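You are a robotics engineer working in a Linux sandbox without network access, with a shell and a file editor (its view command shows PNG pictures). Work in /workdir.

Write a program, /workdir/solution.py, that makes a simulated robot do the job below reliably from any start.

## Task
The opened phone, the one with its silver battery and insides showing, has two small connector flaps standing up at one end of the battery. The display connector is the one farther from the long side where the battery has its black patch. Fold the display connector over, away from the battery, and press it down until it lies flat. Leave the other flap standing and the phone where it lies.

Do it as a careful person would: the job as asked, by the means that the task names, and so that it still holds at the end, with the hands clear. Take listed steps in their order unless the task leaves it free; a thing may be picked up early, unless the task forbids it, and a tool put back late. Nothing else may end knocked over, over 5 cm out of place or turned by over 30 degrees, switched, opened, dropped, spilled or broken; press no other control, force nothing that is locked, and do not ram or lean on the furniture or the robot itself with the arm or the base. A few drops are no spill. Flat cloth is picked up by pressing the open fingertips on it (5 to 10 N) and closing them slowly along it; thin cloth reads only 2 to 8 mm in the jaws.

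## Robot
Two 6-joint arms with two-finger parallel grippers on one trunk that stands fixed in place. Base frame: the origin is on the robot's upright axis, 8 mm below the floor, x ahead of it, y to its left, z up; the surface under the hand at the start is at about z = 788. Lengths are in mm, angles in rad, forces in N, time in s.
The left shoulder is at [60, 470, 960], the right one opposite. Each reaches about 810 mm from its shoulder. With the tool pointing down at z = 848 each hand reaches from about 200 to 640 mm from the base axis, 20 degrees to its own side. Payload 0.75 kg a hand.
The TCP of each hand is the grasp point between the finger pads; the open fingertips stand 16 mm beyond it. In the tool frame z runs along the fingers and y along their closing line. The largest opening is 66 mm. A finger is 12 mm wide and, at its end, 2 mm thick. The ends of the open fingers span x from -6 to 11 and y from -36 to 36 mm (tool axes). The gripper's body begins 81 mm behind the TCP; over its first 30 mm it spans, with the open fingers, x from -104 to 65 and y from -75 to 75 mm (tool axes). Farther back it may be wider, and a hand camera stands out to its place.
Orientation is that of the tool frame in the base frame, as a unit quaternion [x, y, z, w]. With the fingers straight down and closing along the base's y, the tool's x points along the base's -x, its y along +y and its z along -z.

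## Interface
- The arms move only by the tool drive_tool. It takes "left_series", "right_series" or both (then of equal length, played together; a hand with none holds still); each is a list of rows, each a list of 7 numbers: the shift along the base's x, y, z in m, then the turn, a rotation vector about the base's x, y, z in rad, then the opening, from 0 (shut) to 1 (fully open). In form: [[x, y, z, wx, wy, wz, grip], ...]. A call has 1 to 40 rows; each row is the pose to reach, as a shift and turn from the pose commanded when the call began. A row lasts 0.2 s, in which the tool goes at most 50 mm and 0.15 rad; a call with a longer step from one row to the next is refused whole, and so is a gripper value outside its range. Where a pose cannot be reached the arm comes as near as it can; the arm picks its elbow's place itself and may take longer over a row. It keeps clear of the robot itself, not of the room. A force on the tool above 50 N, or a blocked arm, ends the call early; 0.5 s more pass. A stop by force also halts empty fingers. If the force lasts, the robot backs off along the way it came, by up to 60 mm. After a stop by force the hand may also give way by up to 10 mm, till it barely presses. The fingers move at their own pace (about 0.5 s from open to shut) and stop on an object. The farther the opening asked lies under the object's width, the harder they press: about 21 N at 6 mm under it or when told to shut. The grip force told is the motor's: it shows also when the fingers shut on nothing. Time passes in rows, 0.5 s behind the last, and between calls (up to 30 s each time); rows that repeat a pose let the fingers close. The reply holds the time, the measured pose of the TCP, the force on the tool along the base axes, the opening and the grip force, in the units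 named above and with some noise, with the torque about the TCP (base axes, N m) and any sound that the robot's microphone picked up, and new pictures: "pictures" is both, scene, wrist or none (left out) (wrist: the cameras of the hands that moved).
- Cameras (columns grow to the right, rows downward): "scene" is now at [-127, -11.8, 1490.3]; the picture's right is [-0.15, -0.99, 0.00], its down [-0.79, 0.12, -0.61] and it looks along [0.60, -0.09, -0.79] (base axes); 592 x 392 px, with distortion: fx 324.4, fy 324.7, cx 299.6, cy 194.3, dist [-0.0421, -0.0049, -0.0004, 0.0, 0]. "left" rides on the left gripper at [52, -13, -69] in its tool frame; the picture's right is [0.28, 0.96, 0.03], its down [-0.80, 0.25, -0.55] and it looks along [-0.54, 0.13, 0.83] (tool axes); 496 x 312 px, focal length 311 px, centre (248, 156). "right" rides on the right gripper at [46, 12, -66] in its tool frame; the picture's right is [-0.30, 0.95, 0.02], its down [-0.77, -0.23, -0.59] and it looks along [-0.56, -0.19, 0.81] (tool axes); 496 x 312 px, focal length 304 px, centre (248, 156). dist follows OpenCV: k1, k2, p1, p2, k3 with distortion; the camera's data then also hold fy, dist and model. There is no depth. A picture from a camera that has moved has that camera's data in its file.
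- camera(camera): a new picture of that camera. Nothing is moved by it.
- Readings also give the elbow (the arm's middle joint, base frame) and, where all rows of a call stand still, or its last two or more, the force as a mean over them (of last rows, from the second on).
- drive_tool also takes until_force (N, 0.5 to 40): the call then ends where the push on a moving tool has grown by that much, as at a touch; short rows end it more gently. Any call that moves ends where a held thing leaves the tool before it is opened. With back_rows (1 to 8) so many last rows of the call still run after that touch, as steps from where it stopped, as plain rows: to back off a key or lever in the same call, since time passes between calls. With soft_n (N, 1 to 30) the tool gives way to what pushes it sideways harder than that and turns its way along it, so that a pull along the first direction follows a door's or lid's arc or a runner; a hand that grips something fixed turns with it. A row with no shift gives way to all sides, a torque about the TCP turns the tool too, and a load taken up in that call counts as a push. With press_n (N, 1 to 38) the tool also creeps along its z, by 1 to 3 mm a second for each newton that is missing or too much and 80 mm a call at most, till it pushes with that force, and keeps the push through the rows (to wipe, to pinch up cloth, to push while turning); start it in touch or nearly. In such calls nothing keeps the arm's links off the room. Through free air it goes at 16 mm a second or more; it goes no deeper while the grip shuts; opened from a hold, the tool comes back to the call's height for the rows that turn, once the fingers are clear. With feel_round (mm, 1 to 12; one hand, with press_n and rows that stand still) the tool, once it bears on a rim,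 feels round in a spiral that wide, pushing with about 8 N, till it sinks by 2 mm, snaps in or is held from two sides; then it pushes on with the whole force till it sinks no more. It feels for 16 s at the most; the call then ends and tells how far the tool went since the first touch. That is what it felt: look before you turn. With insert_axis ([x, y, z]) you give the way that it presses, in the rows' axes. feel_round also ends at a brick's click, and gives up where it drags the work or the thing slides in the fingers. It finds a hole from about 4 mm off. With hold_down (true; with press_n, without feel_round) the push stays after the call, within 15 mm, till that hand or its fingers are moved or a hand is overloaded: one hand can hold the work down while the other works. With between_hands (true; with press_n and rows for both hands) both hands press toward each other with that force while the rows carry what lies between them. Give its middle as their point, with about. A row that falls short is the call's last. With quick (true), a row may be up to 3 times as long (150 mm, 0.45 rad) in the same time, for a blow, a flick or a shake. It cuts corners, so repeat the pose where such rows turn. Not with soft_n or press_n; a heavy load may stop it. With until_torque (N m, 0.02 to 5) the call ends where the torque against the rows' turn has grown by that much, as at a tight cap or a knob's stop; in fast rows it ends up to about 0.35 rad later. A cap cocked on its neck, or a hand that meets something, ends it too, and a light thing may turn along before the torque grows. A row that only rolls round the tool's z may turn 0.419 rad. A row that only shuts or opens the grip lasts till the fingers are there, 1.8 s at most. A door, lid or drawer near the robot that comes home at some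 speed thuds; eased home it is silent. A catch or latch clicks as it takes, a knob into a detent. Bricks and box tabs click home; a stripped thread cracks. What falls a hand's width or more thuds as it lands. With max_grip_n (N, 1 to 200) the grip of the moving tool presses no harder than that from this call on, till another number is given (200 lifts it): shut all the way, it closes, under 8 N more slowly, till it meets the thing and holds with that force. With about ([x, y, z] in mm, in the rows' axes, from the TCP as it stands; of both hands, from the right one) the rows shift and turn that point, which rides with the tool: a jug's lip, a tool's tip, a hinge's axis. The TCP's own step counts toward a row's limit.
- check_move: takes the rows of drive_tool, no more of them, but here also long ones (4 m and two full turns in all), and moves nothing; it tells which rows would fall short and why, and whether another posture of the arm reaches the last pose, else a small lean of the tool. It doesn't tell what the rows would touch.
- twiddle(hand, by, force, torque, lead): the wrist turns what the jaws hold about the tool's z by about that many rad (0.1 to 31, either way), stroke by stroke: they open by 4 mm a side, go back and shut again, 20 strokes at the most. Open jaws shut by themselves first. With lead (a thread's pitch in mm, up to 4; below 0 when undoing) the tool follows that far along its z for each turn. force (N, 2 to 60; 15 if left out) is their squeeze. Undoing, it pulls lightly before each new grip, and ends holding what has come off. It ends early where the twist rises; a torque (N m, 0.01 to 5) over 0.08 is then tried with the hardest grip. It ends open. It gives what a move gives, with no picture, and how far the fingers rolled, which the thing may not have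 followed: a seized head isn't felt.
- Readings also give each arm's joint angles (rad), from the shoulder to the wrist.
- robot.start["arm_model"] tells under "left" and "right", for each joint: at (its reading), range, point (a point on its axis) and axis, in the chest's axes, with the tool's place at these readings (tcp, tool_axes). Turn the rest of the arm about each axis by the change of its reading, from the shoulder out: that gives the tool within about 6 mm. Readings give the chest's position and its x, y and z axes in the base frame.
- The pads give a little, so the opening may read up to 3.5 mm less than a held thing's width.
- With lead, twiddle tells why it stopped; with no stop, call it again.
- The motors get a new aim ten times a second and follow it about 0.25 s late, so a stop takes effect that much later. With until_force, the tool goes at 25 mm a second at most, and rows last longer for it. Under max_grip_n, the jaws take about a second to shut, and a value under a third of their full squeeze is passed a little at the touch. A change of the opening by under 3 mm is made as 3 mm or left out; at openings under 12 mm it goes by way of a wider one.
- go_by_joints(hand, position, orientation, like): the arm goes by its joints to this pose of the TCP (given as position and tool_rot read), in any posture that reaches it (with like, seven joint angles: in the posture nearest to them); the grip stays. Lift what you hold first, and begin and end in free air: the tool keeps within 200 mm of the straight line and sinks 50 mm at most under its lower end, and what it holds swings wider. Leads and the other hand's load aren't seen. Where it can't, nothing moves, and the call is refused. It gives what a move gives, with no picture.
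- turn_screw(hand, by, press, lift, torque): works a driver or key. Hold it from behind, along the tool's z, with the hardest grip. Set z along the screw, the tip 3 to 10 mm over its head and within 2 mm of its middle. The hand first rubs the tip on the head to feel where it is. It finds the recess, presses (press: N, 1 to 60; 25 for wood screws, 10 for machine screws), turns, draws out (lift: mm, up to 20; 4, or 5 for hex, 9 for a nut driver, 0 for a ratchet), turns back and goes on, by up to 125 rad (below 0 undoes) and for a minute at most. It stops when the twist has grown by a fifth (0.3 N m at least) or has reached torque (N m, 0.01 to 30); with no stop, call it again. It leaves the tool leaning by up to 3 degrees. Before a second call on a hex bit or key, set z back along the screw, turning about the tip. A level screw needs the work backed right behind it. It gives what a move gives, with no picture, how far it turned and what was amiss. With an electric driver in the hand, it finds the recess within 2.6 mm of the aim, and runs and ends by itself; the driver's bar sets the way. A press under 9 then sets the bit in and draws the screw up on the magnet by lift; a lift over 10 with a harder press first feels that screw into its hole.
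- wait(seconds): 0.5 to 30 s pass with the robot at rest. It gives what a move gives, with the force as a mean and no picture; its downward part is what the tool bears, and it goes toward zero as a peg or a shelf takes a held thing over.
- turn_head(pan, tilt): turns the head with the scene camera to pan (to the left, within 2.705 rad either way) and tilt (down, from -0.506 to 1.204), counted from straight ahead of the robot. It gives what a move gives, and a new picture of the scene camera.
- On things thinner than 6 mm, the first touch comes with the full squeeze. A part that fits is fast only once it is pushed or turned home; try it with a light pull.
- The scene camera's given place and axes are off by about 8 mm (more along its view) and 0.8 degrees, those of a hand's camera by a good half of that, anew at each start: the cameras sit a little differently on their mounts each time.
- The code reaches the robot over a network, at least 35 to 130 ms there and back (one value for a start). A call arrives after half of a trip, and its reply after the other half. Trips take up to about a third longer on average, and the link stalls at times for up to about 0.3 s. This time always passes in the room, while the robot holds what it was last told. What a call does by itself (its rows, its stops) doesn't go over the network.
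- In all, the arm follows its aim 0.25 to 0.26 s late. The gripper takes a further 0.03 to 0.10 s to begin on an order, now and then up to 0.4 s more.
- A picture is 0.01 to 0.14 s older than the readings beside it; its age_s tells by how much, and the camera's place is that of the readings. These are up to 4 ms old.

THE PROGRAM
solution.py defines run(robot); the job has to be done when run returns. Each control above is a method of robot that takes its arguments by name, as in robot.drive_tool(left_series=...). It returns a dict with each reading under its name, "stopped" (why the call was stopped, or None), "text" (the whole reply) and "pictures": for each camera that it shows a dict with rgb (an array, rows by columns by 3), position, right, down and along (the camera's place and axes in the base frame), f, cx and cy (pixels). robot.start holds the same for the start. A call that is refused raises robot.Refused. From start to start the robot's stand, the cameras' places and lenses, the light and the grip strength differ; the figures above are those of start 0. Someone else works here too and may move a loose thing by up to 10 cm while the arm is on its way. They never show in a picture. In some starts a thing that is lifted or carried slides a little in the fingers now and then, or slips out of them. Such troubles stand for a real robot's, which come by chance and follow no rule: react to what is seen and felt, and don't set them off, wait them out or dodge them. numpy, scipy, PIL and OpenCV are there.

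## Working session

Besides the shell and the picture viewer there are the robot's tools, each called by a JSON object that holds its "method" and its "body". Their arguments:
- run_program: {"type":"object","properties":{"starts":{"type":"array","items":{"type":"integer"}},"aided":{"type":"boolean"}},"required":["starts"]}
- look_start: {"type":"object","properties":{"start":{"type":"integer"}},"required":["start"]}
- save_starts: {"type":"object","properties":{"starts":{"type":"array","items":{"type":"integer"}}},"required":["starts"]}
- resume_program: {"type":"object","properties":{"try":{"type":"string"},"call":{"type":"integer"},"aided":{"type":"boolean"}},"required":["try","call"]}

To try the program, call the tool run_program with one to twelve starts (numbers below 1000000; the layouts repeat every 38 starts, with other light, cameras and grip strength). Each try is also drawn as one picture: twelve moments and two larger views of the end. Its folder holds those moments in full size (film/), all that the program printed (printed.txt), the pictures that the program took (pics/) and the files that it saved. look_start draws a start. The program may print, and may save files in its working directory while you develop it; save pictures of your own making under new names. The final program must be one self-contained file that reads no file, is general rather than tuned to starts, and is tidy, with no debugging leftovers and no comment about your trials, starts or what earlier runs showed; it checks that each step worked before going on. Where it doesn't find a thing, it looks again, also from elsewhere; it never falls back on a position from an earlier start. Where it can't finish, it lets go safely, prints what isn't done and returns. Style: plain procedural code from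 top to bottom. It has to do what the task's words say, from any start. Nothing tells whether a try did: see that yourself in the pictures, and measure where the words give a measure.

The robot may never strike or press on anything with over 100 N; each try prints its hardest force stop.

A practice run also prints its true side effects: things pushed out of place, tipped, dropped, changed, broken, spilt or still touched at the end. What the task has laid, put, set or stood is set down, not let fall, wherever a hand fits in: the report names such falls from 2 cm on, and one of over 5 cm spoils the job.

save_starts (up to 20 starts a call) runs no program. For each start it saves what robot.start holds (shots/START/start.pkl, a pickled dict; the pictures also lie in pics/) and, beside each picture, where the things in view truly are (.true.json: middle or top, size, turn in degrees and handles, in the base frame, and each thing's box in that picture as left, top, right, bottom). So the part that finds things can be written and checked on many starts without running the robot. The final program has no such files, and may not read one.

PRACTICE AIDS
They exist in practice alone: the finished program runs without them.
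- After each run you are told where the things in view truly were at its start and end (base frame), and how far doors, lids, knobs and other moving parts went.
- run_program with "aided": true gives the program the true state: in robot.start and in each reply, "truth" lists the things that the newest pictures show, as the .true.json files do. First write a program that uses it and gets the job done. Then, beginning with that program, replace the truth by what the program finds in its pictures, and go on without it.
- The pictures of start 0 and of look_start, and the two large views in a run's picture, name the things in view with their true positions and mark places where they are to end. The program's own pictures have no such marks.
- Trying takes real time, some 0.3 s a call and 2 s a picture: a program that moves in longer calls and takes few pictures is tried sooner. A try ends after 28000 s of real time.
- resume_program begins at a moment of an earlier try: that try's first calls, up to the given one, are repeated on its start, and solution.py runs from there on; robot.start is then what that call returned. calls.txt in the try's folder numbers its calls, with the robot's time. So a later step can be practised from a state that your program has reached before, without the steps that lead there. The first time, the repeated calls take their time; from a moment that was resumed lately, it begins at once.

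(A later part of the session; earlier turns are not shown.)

```bash
cd /workdir && cat core.py && cat main2.py && cat devwrap.py
```

```text
"""Fold the opened phone's display connector over and press it flat with the shut right hand.

Phone frame (mm): the origin is the middle of the display connector's hinge, x runs along the
hinge toward the side with the black patch, y points away from the battery, z is up.
"""
import cv2
import numpy as np
from scipy.ndimage import map_coordinates
from scipy.optimize import least_squares
from scipy.spatial.transform import Rotation

BLACK, DARK, SLATE, GREY = (25, 25, 25), (55, 52, 52), (75, 72, 72), (110, 105, 100)
SILVER, WHITE, TIN, BRASS = (150, 148, 148), (205, 202, 200), (180, 168, 148), (165, 130, 80)
GREEN, BLUE, RED, MAT = (50, 90, 50), (45, 80, 115), (200, 125, 95), (100, 103, 97)

# The phone's look, from back to front: middle x, y, z, size x, y, corner radius, turn, colour.
PHONE = [
    (8, -20.5, 0, 72, 161, 8, 0, DARK),              # housing
    (8, -90.8, 0.9, 66.5, 16.6, 2, 0, GREEN),        # charging board
    (8.1, -96.6, 0.7, 9.1, 7.4, 0, 0, TIN),
    (32.4, -88.8, 1.2, 8.2, 8.2, 4.1, 0, TIN),
    (8.3, 7.7, -1.8, 68.7, 13.7, 4, 0, GREY),        # main board
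    (8.6, 8.6, -1.5, 58.1, 12.2, 0, 1.8, BLUE),
    (8.1, 34.4, -1.5, 69.3, 41.9, 0, 1.8, BLUE),
    (15.2, 23.1, 0.4, 41.3, 21.9, 0, 1.8, TIN),      # shields
    (18.5, 28.4, 0.4, 19.9, 8.3, 0, 1.8, RED),
    (9.3, 42.6, 0.2, 4.9, 16.6, 0, 1.8, TIN),
    (27.1, 45.2, 0.5, 15.6, 12.4, 0, 1.8, TIN),
    (27.2, 45.4, 0.5, 12.8, 9.8, 0, 1.8, GREY),
    (-0.3, 46, 0, 4.4, 4.4, 2.2, 0, TIN),
    (-13.5, 25.6, 0.3, 12.6, 10.9, 0, 1.8, TIN),     # cameras
    (-12.6, 23.2, 0.9, 11.6, 11.3, 0, 1.8, DARK),
    (-12.7, 23.2, 0.9, 9, 9, 4.5, 0, SLATE),
    (-12.7, 23.2, 0.9, 4.8, 4.8, 2.4, 0, BLACK),
    (-12.7, 45, 1.5, 9.8, 9.8, 0, 1.8, DARK),
    (-12.6, 45.2, 1.5, 8, 8, 4, 0, SLATE),
    (-12.6, 45.2, 1.5, 4.1, 4.1, 2, 0, BLACK),
    (8, -40.5, 2, 62, 79, 2, 0, WHITE),              # battery
    (8, -40.5, 2, 59.3, 75.6, 1, 0, SILVER),
    (7.2, -66.2, 2, 13, 20.3, 0, 0, WHITE),          # bar code
    (8, -66.2, 2, 8.4, 16.7, 0, 0, GREY),
    (32.5, -40.7, 2.2, 12.7, 22.1, 3, 0, DARK),      # black patch
]
SCREWS = [(x, -5.5 - 14.2 * k, 1) for x in (-25.3, 41.4) for k in range(6)]
SCREWS += [(-23.3, 11.6, -0.2), (40.1, 12.2, -0.2)]
PHONE += [(*at, d, d, d / 2, 0, colour) for at in SCREWS for d, colour in ((2.8, BRASS), (1.2, BLACK))]
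PHONE_MIDDLE = np.array([8, -20.5, 0])
DISPLAY_FLAP, OTHER_FLAP = 0, 30                     # where each flap is along the hinge line

# Tool frame: three edges of an open fingertip as the hand camera sees it, and the shut fingers' end.
FINGER_EDGES = np.array([[(11.6, 38.2, 3.7), (8.8, 33.6, 16)],
                         [(8.8, 32.9, 16.1), (-1.2, 32.8, 15.8)],
                         [(-1.2, 32.8, 15.8), (-4.3, 33.3, 3.8)]])
# Corners of two solids that cover a finger, with y counted from its pad.
FINGER_SOLIDS = [[(9, 0, 16), (9, 1, 16), (-1.5, 0, 16), (-15, 0, -38), (21, 0, -38), (21, 21, -38)],
                 [(-15, 0, -36), (20, 0, -36), (20, 60, -36), (-15, 60, -36), (-30, 0, -70), (-30, 60, -70)]]
TIP = np.array([3.8, 0, 16])
BENCH_Z = 790                                        # rough height, only to begin the search with
FRICTION = np.array([2.5, 19, 0, 6, 2.5, 4, 3]) / 1000   # rad by which each joint trails its aim
STIFFNESS = np.array([400, 300, 1, 300, 70, 70, 70]) * 1000   # N mm per rad

# Places of the fingers' end in the phone frame.
FAR_LOOK, NEAR_LOOK, CHECK_AT, PRESS_AT = (-25, -50, 130), (-15, -25, 70), (-12, 0, 38), (0, 6.5, 2.4)
FOLD_PATH = [  # place, mm a row, allowed miss
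    ((-2, -16, 34), 7, (7, 7, 7)),
    ((0, -11, 17), 4, (4, 4, 4)),
    ((0, -7, 6.8), 2, (3, 3, 1.5)),
    ((0, 0, 6.3), 1.5, (3.5, 3, 1.8)),
    ((0, 6, 5.5), 1.5, (3.5, 1.8, 2.2)),
]
GUESSES = [(x, y, farther) for farther in (0, 0.06, -0.06) for x, y in ((0, 0), (5, 0), (-5, 0), (0, 5), (0, -5))]
PRESS_STEP, MOST_PRESS = 1.5, 28                     # N
ATTEMPTS = 5


# ---------------------------------------------------------------- geometry

def pose(rotation, position):
    matrix = np.eye(4)
    matrix[:3, :3], matrix[:3, 3] = rotation, position
    return matrix


def apply(matrix, points):
    return np.asarray(points, float) @ matrix[:3, :3].T + matrix[:3, 3]


def turn(axes, degrees):
    return Rotation.from_euler(axes, degrees, degrees=True).as_matrix()


def from_rotvec(vector):
    return Rotation.from_rotvec(vector).as_matrix()


def turn_between(start, end):
    return Rotation.from_matrix(end[:3, :3] @ start[:3, :3].T).as_rotvec()


def camera_pose(picture):
    axes = np.array([picture["right"], picture["down"], picture["along"]]).T
    return pose(Rotation.from_matrix(axes).as_matrix(), picture["position"])


def project(picture, points):
    """Pixels of points that are given in the camera's frame."""
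    depth = np.maximum(points[..., 2], 1)
    x, y = points[..., 0] / depth, points[..., 1] / depth
    if "dist" in picture:
        k1, k2, p1, p2, k3 = picture["dist"]
        r = np.minimum(x * x + y * y, 3)
        gain = 1 + r * (k1 + r * (k2 + r * k3))
        x, y = (x * gain + 2 * p1 * x * y + p2 * (r + 2 * x * x),
                y * gain + 2 * p2 * x * y + p1 * (r + 2 * y * y))
    return np.stack([picture["f"] * x + picture["cx"] - 0.5,
                     picture.get("fy", picture["f"]) * y + picture["cy"] - 0.5], -1)


# ---------------------------------------------------------------- seeing

def blur(image, sigma):
    return cv2.GaussianBlur(image, (0, 0), sigma)


def grow(mask, pixels):
    return cv2.dilate(mask.astype(np.uint8), np.ones((2 * pixels + 1,) * 2)) > 0


def sample(image, pixels):
    return map_coordinates(image, [pixels[..., 1], pixels[..., 0]], order=1, mode="nearest")


def fill(image, pixels, colour):
    corners = np.round(pixels * 16).clip(-3e5, 3e5).astype(np.int32)
    cv2.fillConvexPoly(image, cv2.convexHull(corners), colour, cv2.LINE_8, 4)


def outline(x, y, z, width, length, radius=0, degrees=0):
    """Points round a level rectangle with rounded corners."""
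    angles = np.radians(90 * np.arange(4)[:, None] + np.linspace(0, 90, 6))
    middles = np.array([1, -1, -1, 1]) * (width / 2 - radius) + np.array([1j, 1j, -1j, -1j]) * (length / 2 - radius)
    points = (middles[:, None] + radius * np.exp(1j * angles)).ravel() * np.exp(1j * np.radians(degrees))
    return np.c_[points.real + x, points.imag + y, np.full(len(points), z)]


def draw_phone(to_pixels, size):
    """The phone as it should look, and the pixels that it covers."""
    image = np.zeros((size[0] * 3, size[1] * 3, 4), np.uint8)
    image[..., :3] = MAT
    for *shape, colour in PHONE:
        fill(image, to_pixels(outline(*shape)) * 3 + 1, (*colour, 255))
    image = cv2.resize(image, size[::-1], interpolation=cv2.INTER_AREA)
    return image[..., :3], image[..., 3] > 127


def band(image, mask, fine, coarse):
    """The detail between two scales, from the masked pixels alone."""
    weight = mask.astype(np.float32)
    image = image * weight[..., None]
    near, far = (blur(image, s) / (blur(weight, s) + 1e-4)[..., None] for s in (fine, coarse))
    return (near - far) * weight[..., None]


def colour_pattern(rgb, mask):
    opponents = np.array([[0.33, 0.33, 0.33], [1, 0, -1], [-0.8, 1.6, -0.8]], np.float32)
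    return band(np.log(rgb.astype(np.float32) + 15) @ opponents.T, mask, 1, 7)


def edge_pattern(rgb, mask, sigma):
    detail = band(np.sqrt(rgb.astype(np.float32)), mask, sigma, 3 * sigma)
    energy = blur((detail ** 2).mean(2), 3 * sigma) / (blur(mask.astype(np.float32), 3 * sigma) + 1e-4)
    return detail / np.sqrt(energy + 0.15)[..., None]


def search_phone(picture, clear, middle, span, scales=(1,)):
    """The best match to the phone in a top view of the bench: score, pose in the base frame."""
    cell, half = 3, 33
    steps = np.arange(-span, span + 1, cell)
    x, y = np.meshgrid(steps + middle[0], steps + middle[1], indexing="ij")
    bench = np.stack([x, y, np.full(x.shape, BENCH_Z)], -1)
    camera = camera_pose(picture)
    eye = camera[:3, 3]
    pixels = project(picture, apply(np.linalg.inv(camera), bench)).astype(np.float32)
    cell_pixels = cell * picture["f"] / np.linalg.norm(eye - [middle[0], middle[1], BENCH_Z])
    top = cv2.remap(blur(picture["rgb"], 0.4 * cell_pixels), pixels, None, cv2.INTER_LINEAR)
    seen = colour_pattern(top, cv2.remap(clear.astype(np.uint8), pixels, None, cv2.INTER_NEAREST))
    energy = (seen ** 2).sum(2)
    best = (-1, None)
    for yaw in range(0, 360, 6):
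        for scale in scales:
            rotation = turn("z", yaw)
            image, mask = draw_phone(lambda p: ((p - PHONE_MIDDLE) @ rotation.T)[:, 1::-1] * scale / cell + half,
                                     (2 * half + 1,) * 2)
            mask = grow(mask, 2).astype(np.float32)
            wanted = colour_pattern(image, np.ones_like(mask)) * mask[..., None]
            local = cv2.matchTemplate(energy, mask, cv2.TM_CCORR).clip(0) + 0.002 * mask.sum()
            score = cv2.matchTemplate(seen, wanted, cv2.TM_CCORR) / np.sqrt(local * (wanted ** 2).sum())
            if score.max() > best[0]:
                row, column = np.unravel_index(score.argmax(), score.shape)
                place = eye + (bench[row + half, column + half] - eye) / scale
                best = (score.max(), pose(rotation, place - rotation @ PHONE_MIDDLE))
    return best


def fit_phone(picture, clear, view):
    """Refine the phone's pose in the camera's frame, from coarse to fine: score, pose."""
    score = 0
    for shrink, sigma, rounds, damping in ((4, 1.4, 7, 2e-3), (2, 1.3, 5, 1e-4), (1, 1, 4, 1e-5)):
        size = (clear.shape[0] // shrink, clear.shape[1] // shrink)
        lens = {key: picture[key] / shrink for key in ("f", "cx", "cy")}
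        rgb = cv2.resize(picture["rgb"], size[::-1], interpolation=cv2.INTER_AREA)
        usable = cv2.resize(clear.astype(np.float32), size[::-1], interpolation=cv2.INTER_AREA) > 0.99
        rows, columns = np.indices(size) + 0.5
        rays = np.stack([(columns - lens["cx"]) / lens["f"], (rows - lens["cy"]) / lens["f"], np.ones(size)], -1)
        for _ in range(rounds):
            image, mask = draw_phone(lambda p: project(lens, apply(view, p)), size)
            mask = (grow(mask, shrink - 1) & usable).astype(np.uint8)
            for flap in (DISPLAY_FLAP, OTHER_FLAP) if shrink == 1 else ():
                room = np.r_[outline(flap, 4, 0, 12, 12), outline(flap, 3, 9, 12, 10)]
                fill(mask, project(lens, apply(view, room)), 0)
            inner = ~grow(mask == 0, 1)
            if inner.sum() * shrink ** 2 < 3000:
                return 0, view
            wanted, seen = edge_pattern(image, mask, sigma), edge_pattern(rgb, mask, sigma)
            both, own, other = (blur(p.sum(2), 3 * sigma)[inner] for p in (wanted * seen, wanted ** 2, seen ** 2))
            weight = (both / np.sqrt(own * other + 1e-3)).clip(0.3 if shrink > 1 else 0.1, 1) ** 2
            points = rays[inner] * (view[:3, 2] @ view[:3, 3] / np.minimum(rays[inner] @ view[:3, 2], -0.01))[:, None]
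            middle = points.mean(0)
            down, right = (g[inner] * lens["f"] / points[:, 2:] for g in np.gradient(wanted, axis=(0, 1)))
            by_shift = np.stack([right, down, -(right * points[:, :1] + down * points[:, 1:2]) / points[:, 2:]], -1)
            by_turn = np.cross((points - middle)[:, None] / 50, by_shift)
            slopes = np.concatenate([by_shift, by_turn], -1).reshape(-1, 6)
            weighted = slopes.T * np.repeat(weight, 3)
            normal = weighted @ slopes
            wanted, seen = wanted[inner].ravel(), seen[inner].ravel()
            step = 1.3 * np.linalg.solve(normal + np.eye(6) * (damping * np.trace(normal) + 1e-6),
                                         weighted @ (wanted - seen))
            rotation = from_rotvec(step[3:] / 50)
            view = pose(rotation, middle - rotation @ middle + step[:3]) @ view
            score = wanted @ seen / (np.linalg.norm(wanted) * np.linalg.norm(seen) + 1e-6)
    return score, view


def fit_mount(pictures, mount):
    """Correct the tool's pose in the hand camera's frame by the open fingers' outline: share that fits, pose."""
    picture = pictures[0]
    grey = np.mean([blur(p["rgb"].astype(np.float32).mean(2), 0.7) for p in pictures], 0)
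    edges = np.r_[FINGER_EDGES, FINGER_EDGES[:, ::-1] * [1, -1, 1]]
    shares = np.linspace(0.15, 0.85, 10)[:, None]
    points = apply(mount, np.concatenate([a + (b - a) * shares for a, b in edges]))
    runs = np.repeat(np.diff(project(picture, apply(mount, edges)), axis=1)[:, 0], len(shares), 0)
    outward = runs[:, ::-1] * [-1, 1] / np.linalg.norm(runs, axis=1, keepdims=True)

    brightness = np.log(grey + 10)
    best = (-np.inf, None)
    for depth in np.arange(-21, 22, 1.5):
        shifts = np.mgrid[-13:13.1:0.5, -13:13.1:0.5, depth:depth + 0.5].reshape(3, -1).T
        pixels = project(picture, points + shifts[:, None])
        inside, outside = sample(brightness, pixels - 2.5 * outward), sample(brightness, pixels + 2.5 * outward)
        score = (outside - inside).clip(-0.5, 0.5).mean(1) - 0.5 * inside.std(1)
        if score.max() > best[0]:
            best = (score.max(), shifts[score.argmax()])

    def pixels_for(change):
        return project(picture, apply(pose(from_rotvec(change[3:]), change[:3]), points))

    change = np.r_[best[1], 0, 0, 0]
    spread = np.array([4, 4, 8, 0.006, 0.006, 0.006])
    for reach in (3, 2):
        offsets = np.arange(-reach - 1, reach + 1.1, 0.25)
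        pixels = pixels_for(change)
        lines = pixels[:, None] + outward[:, None] * offsets[:, None]
        rise = sample(grey, lines + 0.5 * outward[:, None]) - sample(grey, lines - 0.5 * outward[:, None])
        peak = offsets[(rise / (sample(grey, lines - outward[:, None]) + 10) ** 2).argmax(1)]
        weight = rise.clip(0) ** 2 * (abs(offsets - peak[:, None] - 0.5) <= 1.5)
        found = pixels + outward * (weight @ offsets / (weight.sum(1) + 1e-6))[:, None]
        trust = (rise.max(1) / 8).clip(0, 1)
        change = least_squares(lambda c: np.r_[((pixels_for(c) - found) * outward).sum(1) * trust / 0.4, c / spread],
                               change, loss="cauchy", x_scale=spread).x
    misses = abs(((pixels_for(change) - found) * outward).sum(1))
    return np.mean((misses < 0.8) & (trust > 0.3)), pose(from_rotvec(change[3:]), change[:3]) @ mount


def clear_of_fingers(picture, mount, gap, margin):
    hidden = np.zeros(picture["rgb"].shape[:2], np.uint8)
    for solid in FINGER_SOLIDS:
        for side in (1, -1):
            fill(hidden, project(picture, apply(mount, (np.array(solid) + [0, gap / 2, 0]) * [1, side, 1])), 1)
    return ~grow(hidden, margin)


def flap_angle(picture, clear, view, flap):
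    """The angle in degrees at which the outline of a flap's steel plate fits the picture best."""
    colours = blur(np.sqrt(picture["rgb"].astype(np.float32)), 0.7)
    corners = np.array([(-5.1, 3.3, 0.7), (-5.1, 8.8, 0.7), (5.1, 8.8, 0.7), (5.1, 3.3, 0.7)]) + [flap, 0, 0]
    shifts = np.mgrid[-1:1.1:0.5, -1:1.1:0.5].reshape(2, -1, 1).transpose(1, 2, 0)
    shares = np.linspace(0.12, 0.88, 12)[:, None]
    angles = np.arange(-10, 106, 2)
    scores = np.zeros((len(angles), len(shifts)))
    for score, angle in zip(scores, angles):
        pixels = project(picture, apply(view, corners @ turn("x", angle).T))
        for a, b in zip(pixels, np.roll(pixels, 1, 0)):
            length = np.linalg.norm(b - a) + 1e-6
            across = (b - a)[::-1] * [-1, 1] / length
            line = a + (b - a) * shares + shifts
            rise = np.stack([sample(colours[..., c], line + across) - sample(colours[..., c], line - across)
                             for c in range(3)], -1) * sample(clear.astype(float), line)[..., None]
            score += np.sqrt(np.linalg.norm(np.median(rise, 1), axis=1))
    return angles[scores.max(1).argmax()]


# ---------------------------------------------------------------- moving

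def forward(arm, joints):
    """The tool's pose at these joint angles, and its change with each of them."""
    model = arm["model"]
    chain, axes, points = arm["chest"], [], []
    for axis, point, zero, angle in zip(np.array(model["axis"]), np.array(model["point"]), model["at"], joints):
        axes.append(chain[:3, :3] @ axis)
        points.append(apply(chain, point))
        rotation = from_rotvec(axis * (angle - zero))
        chain = chain @ pose(rotation, point - rotation @ point)
    tool = chain @ pose(np.array(model["tool_axes"]).T, model["tcp"])
    return tool, np.r_[np.cross(axes, tool[:3, 3] - points).T, np.array(axes).T]


def joints_for(arm, goal):
    """Joint angles for a pose of the tool in the arm's usual posture; the nearest if it is out of reach."""
    joints = np.array(arm["model"]["at"])
    lever = np.array([1, 1, 1, 200, 200, 200])
    for _ in range(40):
        tool, slopes = forward(arm, joints)
        miss = np.r_[goal[:3, 3] - tool[:3, 3], turn_between(tool, goal)] * lever
        if abs(miss).max() < 0.01:
            break
        slopes = slopes * lever[:, None]
        step = slopes.T @ np.linalg.solve(slopes @ slopes.T + 25 * np.eye(6), miss)
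        joints = joints + step * min(1, 0.3 / abs(step).max())
    return joints


def tool_pose(reply):
    return pose(Rotation.from_quat(reply["right_tool_rot"]).as_matrix(), reply["right_position"])


def goal_pose(phone, tip):
    """The pose that the tool should read for the fingers' end to be at this point of the phone frame."""
    rotation = phone["axes"] @ phone["lean"]
    return pose(rotation, apply(phone["place"], tip) - rotation @ TIP)


def reachable(arm, goal, bend):
    joints = joints_for(arm, goal)
    low, high = np.array(arm["model"]["range"]).T
    margin = np.minimum(0.12, (high - low) / 2) - 1e-6
    return joints[3] > bend and np.all((joints > low + margin) & (joints < high - margin))


def choose_lean(arm, phone):
    """Lean the tool as little as the arm's reach allows, with the fingers' end along the hinge."""
    choices = [(lean, side, roll) for lean in range(-38, 39, 4) for side in (0, -7, 7, -14, 14) for roll in (0, 180)]
    camera_near = 0 if phone["place"][0, 0] > -0.3 else 180
    for lean, side, roll in sorted(choices, key=lambda c: abs(c[0] - 23) + 2 * abs(c[1]) + abs(c[2] - camera_near)):
        phone["lean"] = turn("zxy", (roll, lean, side)) @ turn("y", 180)
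        if reachable(arm, goal_pose(phone, PRESS_AT), 0.8) and reachable(arm, goal_pose(phone, CHECK_AT), 0.7):
            return True
    return False


def play(robot, arm, aims, grip):
    """Lead the tool's aim through these poses and take a picture there; true if the arm went freely."""
    rows = [[*(aim[:3, 3] - arm["aim"][:3, 3]) / 1000, *turn_between(arm["aim"], aim), grip] for aim in aims]
    reply = robot.drive_tool(right_series=np.array(rows + rows[-1:]).tolist(), pictures="wrist")
    arm.update(reply=reply, aim=aims[-1], clicked=arm["clicked"] or "click" in str(reply.get("heard")))
    if reply["stopped"] or "out of reach" in reply["text"]:
        arm.update(aim=tool_pose(reply), slack=0 * FRICTION)
        return False
    return True


def move(robot, arm, goal, grip, pace):
    """Go from the read pose to the goal at pace mm a row, first taking up each joint's friction."""
    here = tool_pose(arm["reply"])
    change = joints_for(arm, goal) - joints_for(arm, here)
    slack = np.where(abs(change) > 0.0015, np.sign(change) * FRICTION, arm["slack"])
    aim = joints_for(arm, arm["aim"]) + slack - arm["slack"]
    count = min(38, int(max(np.linalg.norm(goal[:3, 3] - here[:3, 3]) / pace, abs(change).max() / 0.06)) + 1)
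    arm["slack"] = slack
    return play(robot, arm, [forward(arm, aim + change * k / count)[0] for k in range(count + 1)], grip)


# ---------------------------------------------------------------- the steps of the job

def expected_view(arm, phone):
    here = tool_pose(arm["reply"])
    rotation = phone["axes"].T @ here[:3, :3]
    tip = apply(np.linalg.inv(phone["place"]) @ here, TIP)
    return arm["mount"] @ np.linalg.inv(pose(rotation, tip - rotation @ TIP))


def track(arm, phone, guesses=((0, 0, 0),)):
    """Measure in the newest picture where the fingers' end is on the phone; false if the phone isn't there."""
    picture, here = arm["reply"]["pictures"]["right"], tool_pose(arm["reply"])
    clear = clear_of_fingers(picture, arm["mount"], arm["reply"]["right_finger_gap"], 4)
    score, view = 0, None
    for about_x, about_y, farther in guesses:
        guess = expected_view(arm, phone) @ pose(turn("xy", (about_x, about_y)), (0, 0, 0))
        guess[:3, 3] *= 1 + farther
        score, view = max((score, view), fit_phone(picture, clear, guess), key=lambda fit: fit[0])
        if score > 0.58:
            break
    if score < 0.35:
        return False
    tool = np.linalg.inv(view) @ arm["mount"]
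    axes = here[:3, :3] @ tool[:3, :3].T
    if axes[2, 2] < np.cos(np.radians(14)):
        return False
    # The tool's read tilt is off by some degrees, but its read shifts are true: the phone lies level.
    level = turn("z", np.degrees(np.arctan2(axes[1, 0] - axes[0, 1], axes[0, 0] + axes[1, 1])))
    tip = apply(tool, TIP)
    phone.update(axes=axes, place=pose(level, apply(here, TIP) - level @ tip), tip=tip, sight=(picture, clear, view))
    return True


def find_from_head(robot, picture):
    """Where the scene camera sees the phone, turning the head if need be; None if it doesn't."""
    for pan in (None, 0, -0.45, 0.45):
        if pan is not None:
            picture = robot.turn_head(pan=pan, tilt=0.85)["pictures"]["scene"]
        score, place = search_phone(picture, np.ones(picture["rgb"].shape[:2]), (500, 0), 480)
        if score > 0.58:
            return place
    return None


def find_from_hand(robot, arm, phone):
    """Look at the phone from above and from nearer, and measure the camera's seat by the open fingers."""
    for tip, pace in ((FAR_LOOK, 25), (NEAR_LOOK, 15)):
        move(robot, arm, goal_pose(phone, tip), 1, pace)
        picture = arm["reply"]["pictures"]["right"]
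        arm["open_pictures"].append(picture)
        share, arm["mount"] = fit_mount(arm["open_pictures"], arm["given_mount"])
        if tip == FAR_LOOK or not track(arm, phone):
            clear = clear_of_fingers(picture, arm["mount"], arm["reply"]["right_finger_gap"], 4)
            _, place = search_phone(picture, clear, apply(phone["place"], PHONE_MIDDLE), 240, (0.86, 0.93, 1, 1.07, 1.15))
            phone.update(place=place, axes=place[:3, :3])
            if not track(arm, phone, GUESSES):
                return "the hand camera did not find the phone"
        if not choose_lean(arm, phone):
            return "the connector is out of reach"
    return None if share > 0.7 else "the hand camera did not find the fingertips"


def fold(robot, arm, phone):
    """Lower the shut fingers behind the flap, clear of the battery, and push it over."""
    for tip, pace, tolerance in FOLD_PATH:
        for _ in range(3):
            if not move(robot, arm, goal_pose(phone, tip), 0, pace):
                return "the arm was held up"
            if not track(arm, phone):
                return "the phone went out of sight"
            miss = phone["tip"] - tip
            if np.all(abs(miss) < tolerance) or miss[2] < -tolerance[2]:
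                break
        if np.any(abs(miss) >= tolerance):
            return "the fingers did not keep to their way"
    return None


def press(robot, arm, phone):
    """Press on the plate, harder step by step until it clicks, keeping the fingers' end on its middle."""
    relaxed = arm["aim"]
    resting = arm["reply"]["right_contact_force"][2]
    for _ in range(24):
        here = tool_pose(arm["reply"])
        drift = phone["tip"] - PRESS_AT
        force = arm["reply"]["right_contact_force"][2] - resting
        if arm["clicked"] or force > MOST_PRESS or abs(drift[0]) > 5 or abs(drift[1]) > 3.5 or drift[2] < -2:
            break
        joints = joints_for(arm, here)
        down = np.array([0, 0, -PRESS_STEP])
        push = forward(arm, joints)[1].T @ np.r_[down, np.cross(here[:3, :3] @ TIP, down)] / STIFFNESS
        back = pose(np.eye(3), phone["place"][:3, :3] @ (drift * [-0.6, -0.6, 0])) @ here
        change = push + joints_for(arm, back) - joints
        aim = joints_for(arm, arm["aim"])
        if not play(robot, arm, [forward(arm, aim + change * k / 3)[0] for k in (1, 2, 3)], 0) or not track(arm, phone):
            return
    start, end = joints_for(arm, arm["aim"]), joints_for(arm, relaxed)
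    play(robot, arm, [forward(arm, joints)[0] for joints in np.linspace(start, end, 5)], 0)


def rise(robot, arm, phone, height, grip):
    """Lift the fingers' end to this height over the phone, drawing in toward the shoulder if the reach is short."""
    here = tool_pose(arm["reply"])
    lift = max(0, height - apply(np.linalg.inv(phone["place"]) @ here, TIP)[2])
    inward = (apply(arm["chest"], arm["model"]["point"][1]) - here[:3, 3]) * [1, 1, 0]
    for share in (0, 0.02, 0.05, 0.1):
        goal = pose(np.eye(3), share * inward + [0, 0, lift]) @ here
        if reachable(arm, goal, 0.6):
            break
    move(robot, arm, goal, grip, max(4, lift / 8))


def check(robot, arm, phone):
    """Look at the flap between the open fingers."""
    move(robot, arm, goal_pose(phone, CHECK_AT), 1, 4)
    if not track(arm, phone, GUESSES):
        return "the connector could not be seen after the press"
    angle = flap_angle(*phone["sight"], DISPLAY_FLAP)
    print(f"The display connector is seen at about {max(0, angle)} degrees; click heard: {arm['clicked']}.")
    return None if angle <= (14 if arm["clicked"] else 2) else "the display connector does not lie flat"


def attempt(robot, arm, scene):
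    """One go at the whole job: None if it worked, else what went wrong. The hand ends clear of the phone."""
    place = find_from_head(robot, scene)
    if place is None:
        return "the opened phone was not found"
    phone = {"place": place, "axes": place[:3, :3]}
    if not choose_lean(arm, phone):
        return "the connector is out of reach"
    try:
        trouble = find_from_hand(robot, arm, phone)
        if not trouble:
            trouble = fold(robot, arm, phone)
            if not trouble:
                press(robot, arm, phone)
            rise(robot, arm, phone, 28, 0)
        trouble = trouble or check(robot, arm, phone)
    except robot.Refused as refusal:
        trouble = f"a move was refused ({refusal})"
    rise(robot, arm, phone, 130, round(arm["reply"]["right_finger_gap"] / 66))
    return trouble


def run(robot):
    start = robot.start
    home = tool_pose(start)
    mount = np.linalg.inv(camera_pose(start["pictures"]["right"])) @ home
    arm = {"model": start["arm_model"]["right"], "chest": pose(np.array(start["chest axes"]).T, start["chest position"]),
           "reply": start, "aim": home, "slack": 0 * FRICTION, "clicked": False,
           "given_mount": mount, "mount": mount, "open_pictures": [start["pictures"]["right"]]}
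    scene = start["pictures"]["scene"]
    for _ in range(ATTEMPTS):
        trouble = attempt(robot, arm, scene)
        if not trouble:
            print("Done: the display connector is folded over and pressed flat.")
            return
        print(f"Backing off: {trouble}.")
        move(robot, arm, home, 1, 25)
        scene = robot.camera(camera="scene")["pictures"]["scene"]
    print(f"Not done: the display connector is not known to be pressed flat, as {trouble}.")


_run,_track,_fit,_fm,_sp,_cl=run,track,fit_phone,fit_mount,search_phone,choose_lean
SC=[]
def fit_phone(*a):
    o=_fit(*a);SC.append(round(float(o[0]),2));return o
def fit_mount(*a):
    o=_fm(*a);print('mount %.2f'%o[0],apply(o[1],TIP).round(2));return o
def search_phone(*a):
    o=_sp(*a);print('search %.2f'%o[0],o[1][:3,3].round(),round(np.degrees(np.arctan2(o[1][1,0],o[1][0,0]))));return o
def choose_lean(arm,phone):
    o=_cl(arm,phone);print('lean',o,np.degrees(np.arcsin(phone['lean'][:2,2])).round());return o
def track(arm,phone,*a):
    SC.clear();r=arm['reply']
    e=apply(np.linalg.inv(phone["place"]) @ tool_pose(r), TIP)
    o=_track(arm,phone,*a)
    t={x['name']:x for x in r.get('truth',[])}
    lag=joints_for(arm,tool_pose(r))-joints_for(arm,arm["aim"])
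    if o:
        r.update(view=phone['sight'][2],mount=arm['mount'],tip=phone['tip'],score=max(SC),surprise=phone['tip']-e,lag=lag)
        print('#%d'%r['n'],SC,'tip',phone['tip'].round(1),'surp',(phone['tip']-e).round(1),'ax',np.degrees(Rotation.from_matrix(phone['axes']).as_rotvec()).round(1),'lag',(lag*1000).round().astype(int)[[0,1,3,4,5]],'Fz',r['right_contact_force'][2],t.get('display connector',{}).get('now',''),r.get('heard',''))
    else: print('#%d'%r['n'],'LOST',SC)
    return o
def run(robot):
    import pickle,sys,io,contextlib
    LOG=[robot.start]
    np.set_printoptions(suppress=True,linewidth=200)
    class W:
        def __getattr__(s,n):
            f=getattr(robot,n)
            if n in('start','Refused'): return f
            def g(*a,**k):
                r=f(*a,**k);r['call']=(n,k);r['n']=len(LOG);LOG.append(r)
                if r.get('stopped') or 'reach' in r['text']: print('!!',r['n'],r.get('stopped'),[(a,b) for a,b in r.items() if 'reach' in a])
                if r.get('heard'): print('heard',r['n'],r['heard'])
                return r
            return g
    buf=io.StringIO()
    try:
        with contextlib.redirect_stdout(buf): _run(W())
    finally:
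        pickle.dump(LOG,open('log.pkl','wb'));open('dev.txt','w').write(buf.getvalue())
        print('\n'.join(l for l in buf.getvalue().splitlines() if l[:1].isupper() or l[:2]=='!!'))
```

```bash
cd /workdir && ls -la . runs runs/007* | head -100; cat show.py full.py rect.py mont.py
```

```text
.:
total 29556
drwxr-xr-x  8 agent agent     4096 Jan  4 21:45 .
drwxr-xr-x 22 root  root      4096 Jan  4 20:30 ..
drwx------  3 agent agent     4096 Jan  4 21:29 .config
-rw-r--r--  1 agent agent       59 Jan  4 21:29 ba.log
-rw-r--r--  1 agent agent 12712091 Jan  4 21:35 ba.pkl
-rw-r--r--  1 agent agent     3515 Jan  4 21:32 ba.py
-rw-r--r--  1 agent agent    17405 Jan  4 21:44 core.py
-rw-r--r--  1 agent agent     2172 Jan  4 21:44 devwrap.py
-rw-r--r--  1 agent agent     3550 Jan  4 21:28 fing.py
-rw-r--r--  1 agent agent      531 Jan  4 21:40 full.py
-rw-r--r--  1 agent agent      856 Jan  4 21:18 kin.py
-rw-r--r--  1 agent agent     4694 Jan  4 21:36 main1.py
-rw-r--r--  1 agent agent    10184 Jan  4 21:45 main2.py
-rw-r--r--  1 agent agent      537 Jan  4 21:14 mont.py
-rw-r--r--  1 agent agent    16024 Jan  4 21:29 o.prof
drwxr-xr-x  2 agent agent     4096 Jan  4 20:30 pics
-rw-r--r--  1 agent agent      648 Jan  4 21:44 rect.py
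drwxr-xr-x  9 agent agent     4096 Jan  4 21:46 runs
drwxr-xr-x 40 agent agent     4096 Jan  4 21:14 shots
-rw-r--r--  1 agent agent      477 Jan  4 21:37 show.py
-rw-r--r--  1 agent agent    29761 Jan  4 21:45 solution.py
drwxr-xr-x  3 agent agent     4096 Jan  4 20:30 start0
-rw-r--r--  1 agent agent      811 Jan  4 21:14 summ.py
-rw-r--r--  1 agent agent      975 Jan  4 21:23 t1.py
-rw-r--r--  1 agent agent      995 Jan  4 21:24 t2.py
-rw-r--r--  1 agent agent     1406 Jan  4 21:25 t3.py
-rw-r--r--  1 agent agent      810 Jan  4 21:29 t4.py
-rw-r--r--  1 agent agent      215 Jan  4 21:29 t5.py
-rw-r--r--  1 agent agent      447 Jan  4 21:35 t6.py
drwxr-xr-x  2 agent agent     4096 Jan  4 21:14 v
-rw-r--r--  1 agent agent 17352255 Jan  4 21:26 views.pkl
-rw-r--r--  1 agent agent     6386 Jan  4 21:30 vis.py

runs:
total 36
drwxr-xr-x 9 agent agent 4096 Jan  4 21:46 .
drwxr-xr-x 8 agent agent 4096 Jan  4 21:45 ..
drwxr-xr-x 4 agent agent 4096 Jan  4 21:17 003_start0
drwxr-xr-x 4 agent agent 4096 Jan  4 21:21 004_start8
drwxr-xr-x 4 agent agent 4096 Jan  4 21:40 005_start0
drwxr-xr-x 4 agent agent 4096 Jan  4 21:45 006_start3
drwxr-xr-x 4 agent agent 4096 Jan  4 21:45 006_start7
drwxr-xr-x 4 agent agent 4096 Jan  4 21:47 007_start3
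drwxr-xr-x 4 agent agent 4096 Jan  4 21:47 007_start7

runs/007_start3:
total 9388
drwxr-xr-x 4 agent agent    4096 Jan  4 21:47 .
drwxr-xr-x 9 agent agent    4096 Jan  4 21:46 ..
-rw-r--r-- 1 agent agent     283 Jan  1  1970 calls.txt
-rw-r--r-- 1 agent agent    1561 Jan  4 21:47 dev.txt
drwxr-xr-x 2 agent agent    4096 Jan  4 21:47 film
-rw-r--r-- 1 agent agent 1338405 Jan  1  1970 film.png
-rw-r--r-- 1 agent agent 8212360 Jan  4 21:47 log.pkl
drwxr-xr-x 2 agent agent    4096 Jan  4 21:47 pics
-rw-r--r-- 1 agent agent     130 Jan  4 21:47 printed.txt
-rw-r--r-- 1 agent agent   29761 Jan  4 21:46 solution.py

runs/007_start7:
total 10364
drwxr-xr-x 4 agent agent    4096 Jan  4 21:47 .
drwxr-xr-x 9 agent agent    4096 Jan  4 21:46 ..
-rw-r--r-- 1 agent agent     325 Jan  1  1970 calls.txt
-rw-r--r-- 1 agent agent    1807 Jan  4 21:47 dev.txt
drwxr-xr-x 2 agent agent    4096 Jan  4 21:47 film
-rw-r--r-- 1 agent agent 1395842 Jan  1  1970 film.png
-rw-r--r-- 1 agent agent 9151532 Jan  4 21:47 log.pkl
drwxr-xr-x 2 agent agent    4096 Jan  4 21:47 pics
-rw-r--r-- 1 agent agent     130 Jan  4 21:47 printed.txt
-rw-r--r-- 1 agent agent   29761 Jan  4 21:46 solution.py
import sys,pickle,glob
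from core import *
from mont import *
D=sys.argv[1] if len(sys.argv)>1 else sorted(glob.glob('runs/*'))[-1]
L=pickle.load(open(D+'/log.pkl','rb'));ims=[]
for k,r in enumerate(L):
    if 'view' in r:
        p=r['pictures']['right'];c=project(p,apply(r['view'],[0,4,2]))
        ims.append(lab(cv2.resize(cv2.getRectSubPix(p['rgb'][...,::-1].copy(),(100,90),tuple(map(float,c))),None,fx=2.5,fy=2.5,interpolation=cv2.INTER_CUBIC),k))
mont(ims,6,'v/a.png')
import sys,pickle,glob
from core import *
from mont import *
ims=[]
for a in sys.argv[1:]:
    d,ks=a.split(':');L=pickle.load(open(glob.glob(f'runs/{d}*')[0]+'/log.pkl','rb'))
    for k in ks.split(','):
        r=L[int(k)];p=r['pictures']['right'];im=p['rgb'][...,::-1].copy()
        if 'view' in r:
            for s in (PHONE[0],PHONE[7],PHONE[20]): cv2.polylines(im,[(project(p,apply(r['view'],outline(*s[:-1])))*16).astype(np.int32)],True,(0,255,0),1,cv2.LINE_AA,4)
        ims.append(lab(im,d+':'+k))
mont(ims,3,'v/a.png')
import sys,pickle,glob
from core import *
from mont import *
ims=[]
for a in sys.argv[1:]:
    d,k,ang,x0=a.split(':');L=pickle.load(open(glob.glob(f'runs/{d}*')[0]+'/log.pkl','rb'))
    r=L[int(k)];p=r['pictures']['right'];s=20
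    y,x=np.meshgrid(np.arange(-4,14,1/s),np.arange(-9,9,1/s))
    P=np.stack([x+float(x0),y,0*x+.7],-1)@turn('x',float(ang)).T
    o=cv2.remap(p['rgb'][...,::-1].copy(),project(p,apply(r['view'],P)).astype(np.float32),None,cv2.INTER_CUBIC)
    for yy in range(-4,14,2):
        for xx in range(-8,9,2): cv2.circle(o,((yy+4)*s,(xx+9)*s),3 if xx==yy==0 else 1,(0,255,0),-1)
    ims.append(lab(o,a))
mont(ims,4,'v/a.png')
import cv2,numpy as np,sys
def mont(ims,cols,out):
    h=max(i.shape[0] for i in ims); w=max(i.shape[1] for i in ims)
    rows=(len(ims)+cols-1)//cols
    M=np.zeros((rows*h,cols*w,3),np.uint8)
    for k,i in enumerate(ims):
        if i.ndim==2: i=cv2.cvtColor(i,cv2.COLOR_GRAY2BGR)
        M[k//cols*h:k//cols*h+i.shape[0],k%cols*w:k%cols*w+i.shape[1]]=i
    cv2.imwrite(out,M)
def lab(im,t):
    im=np.ascontiguousarray(im)
    cv2.putText(im,str(t),(3,14),0,0.5,(0,0,0),3);cv2.putText(im,str(t),(3,14),0,0.5,(0,255,255),1);return im
```

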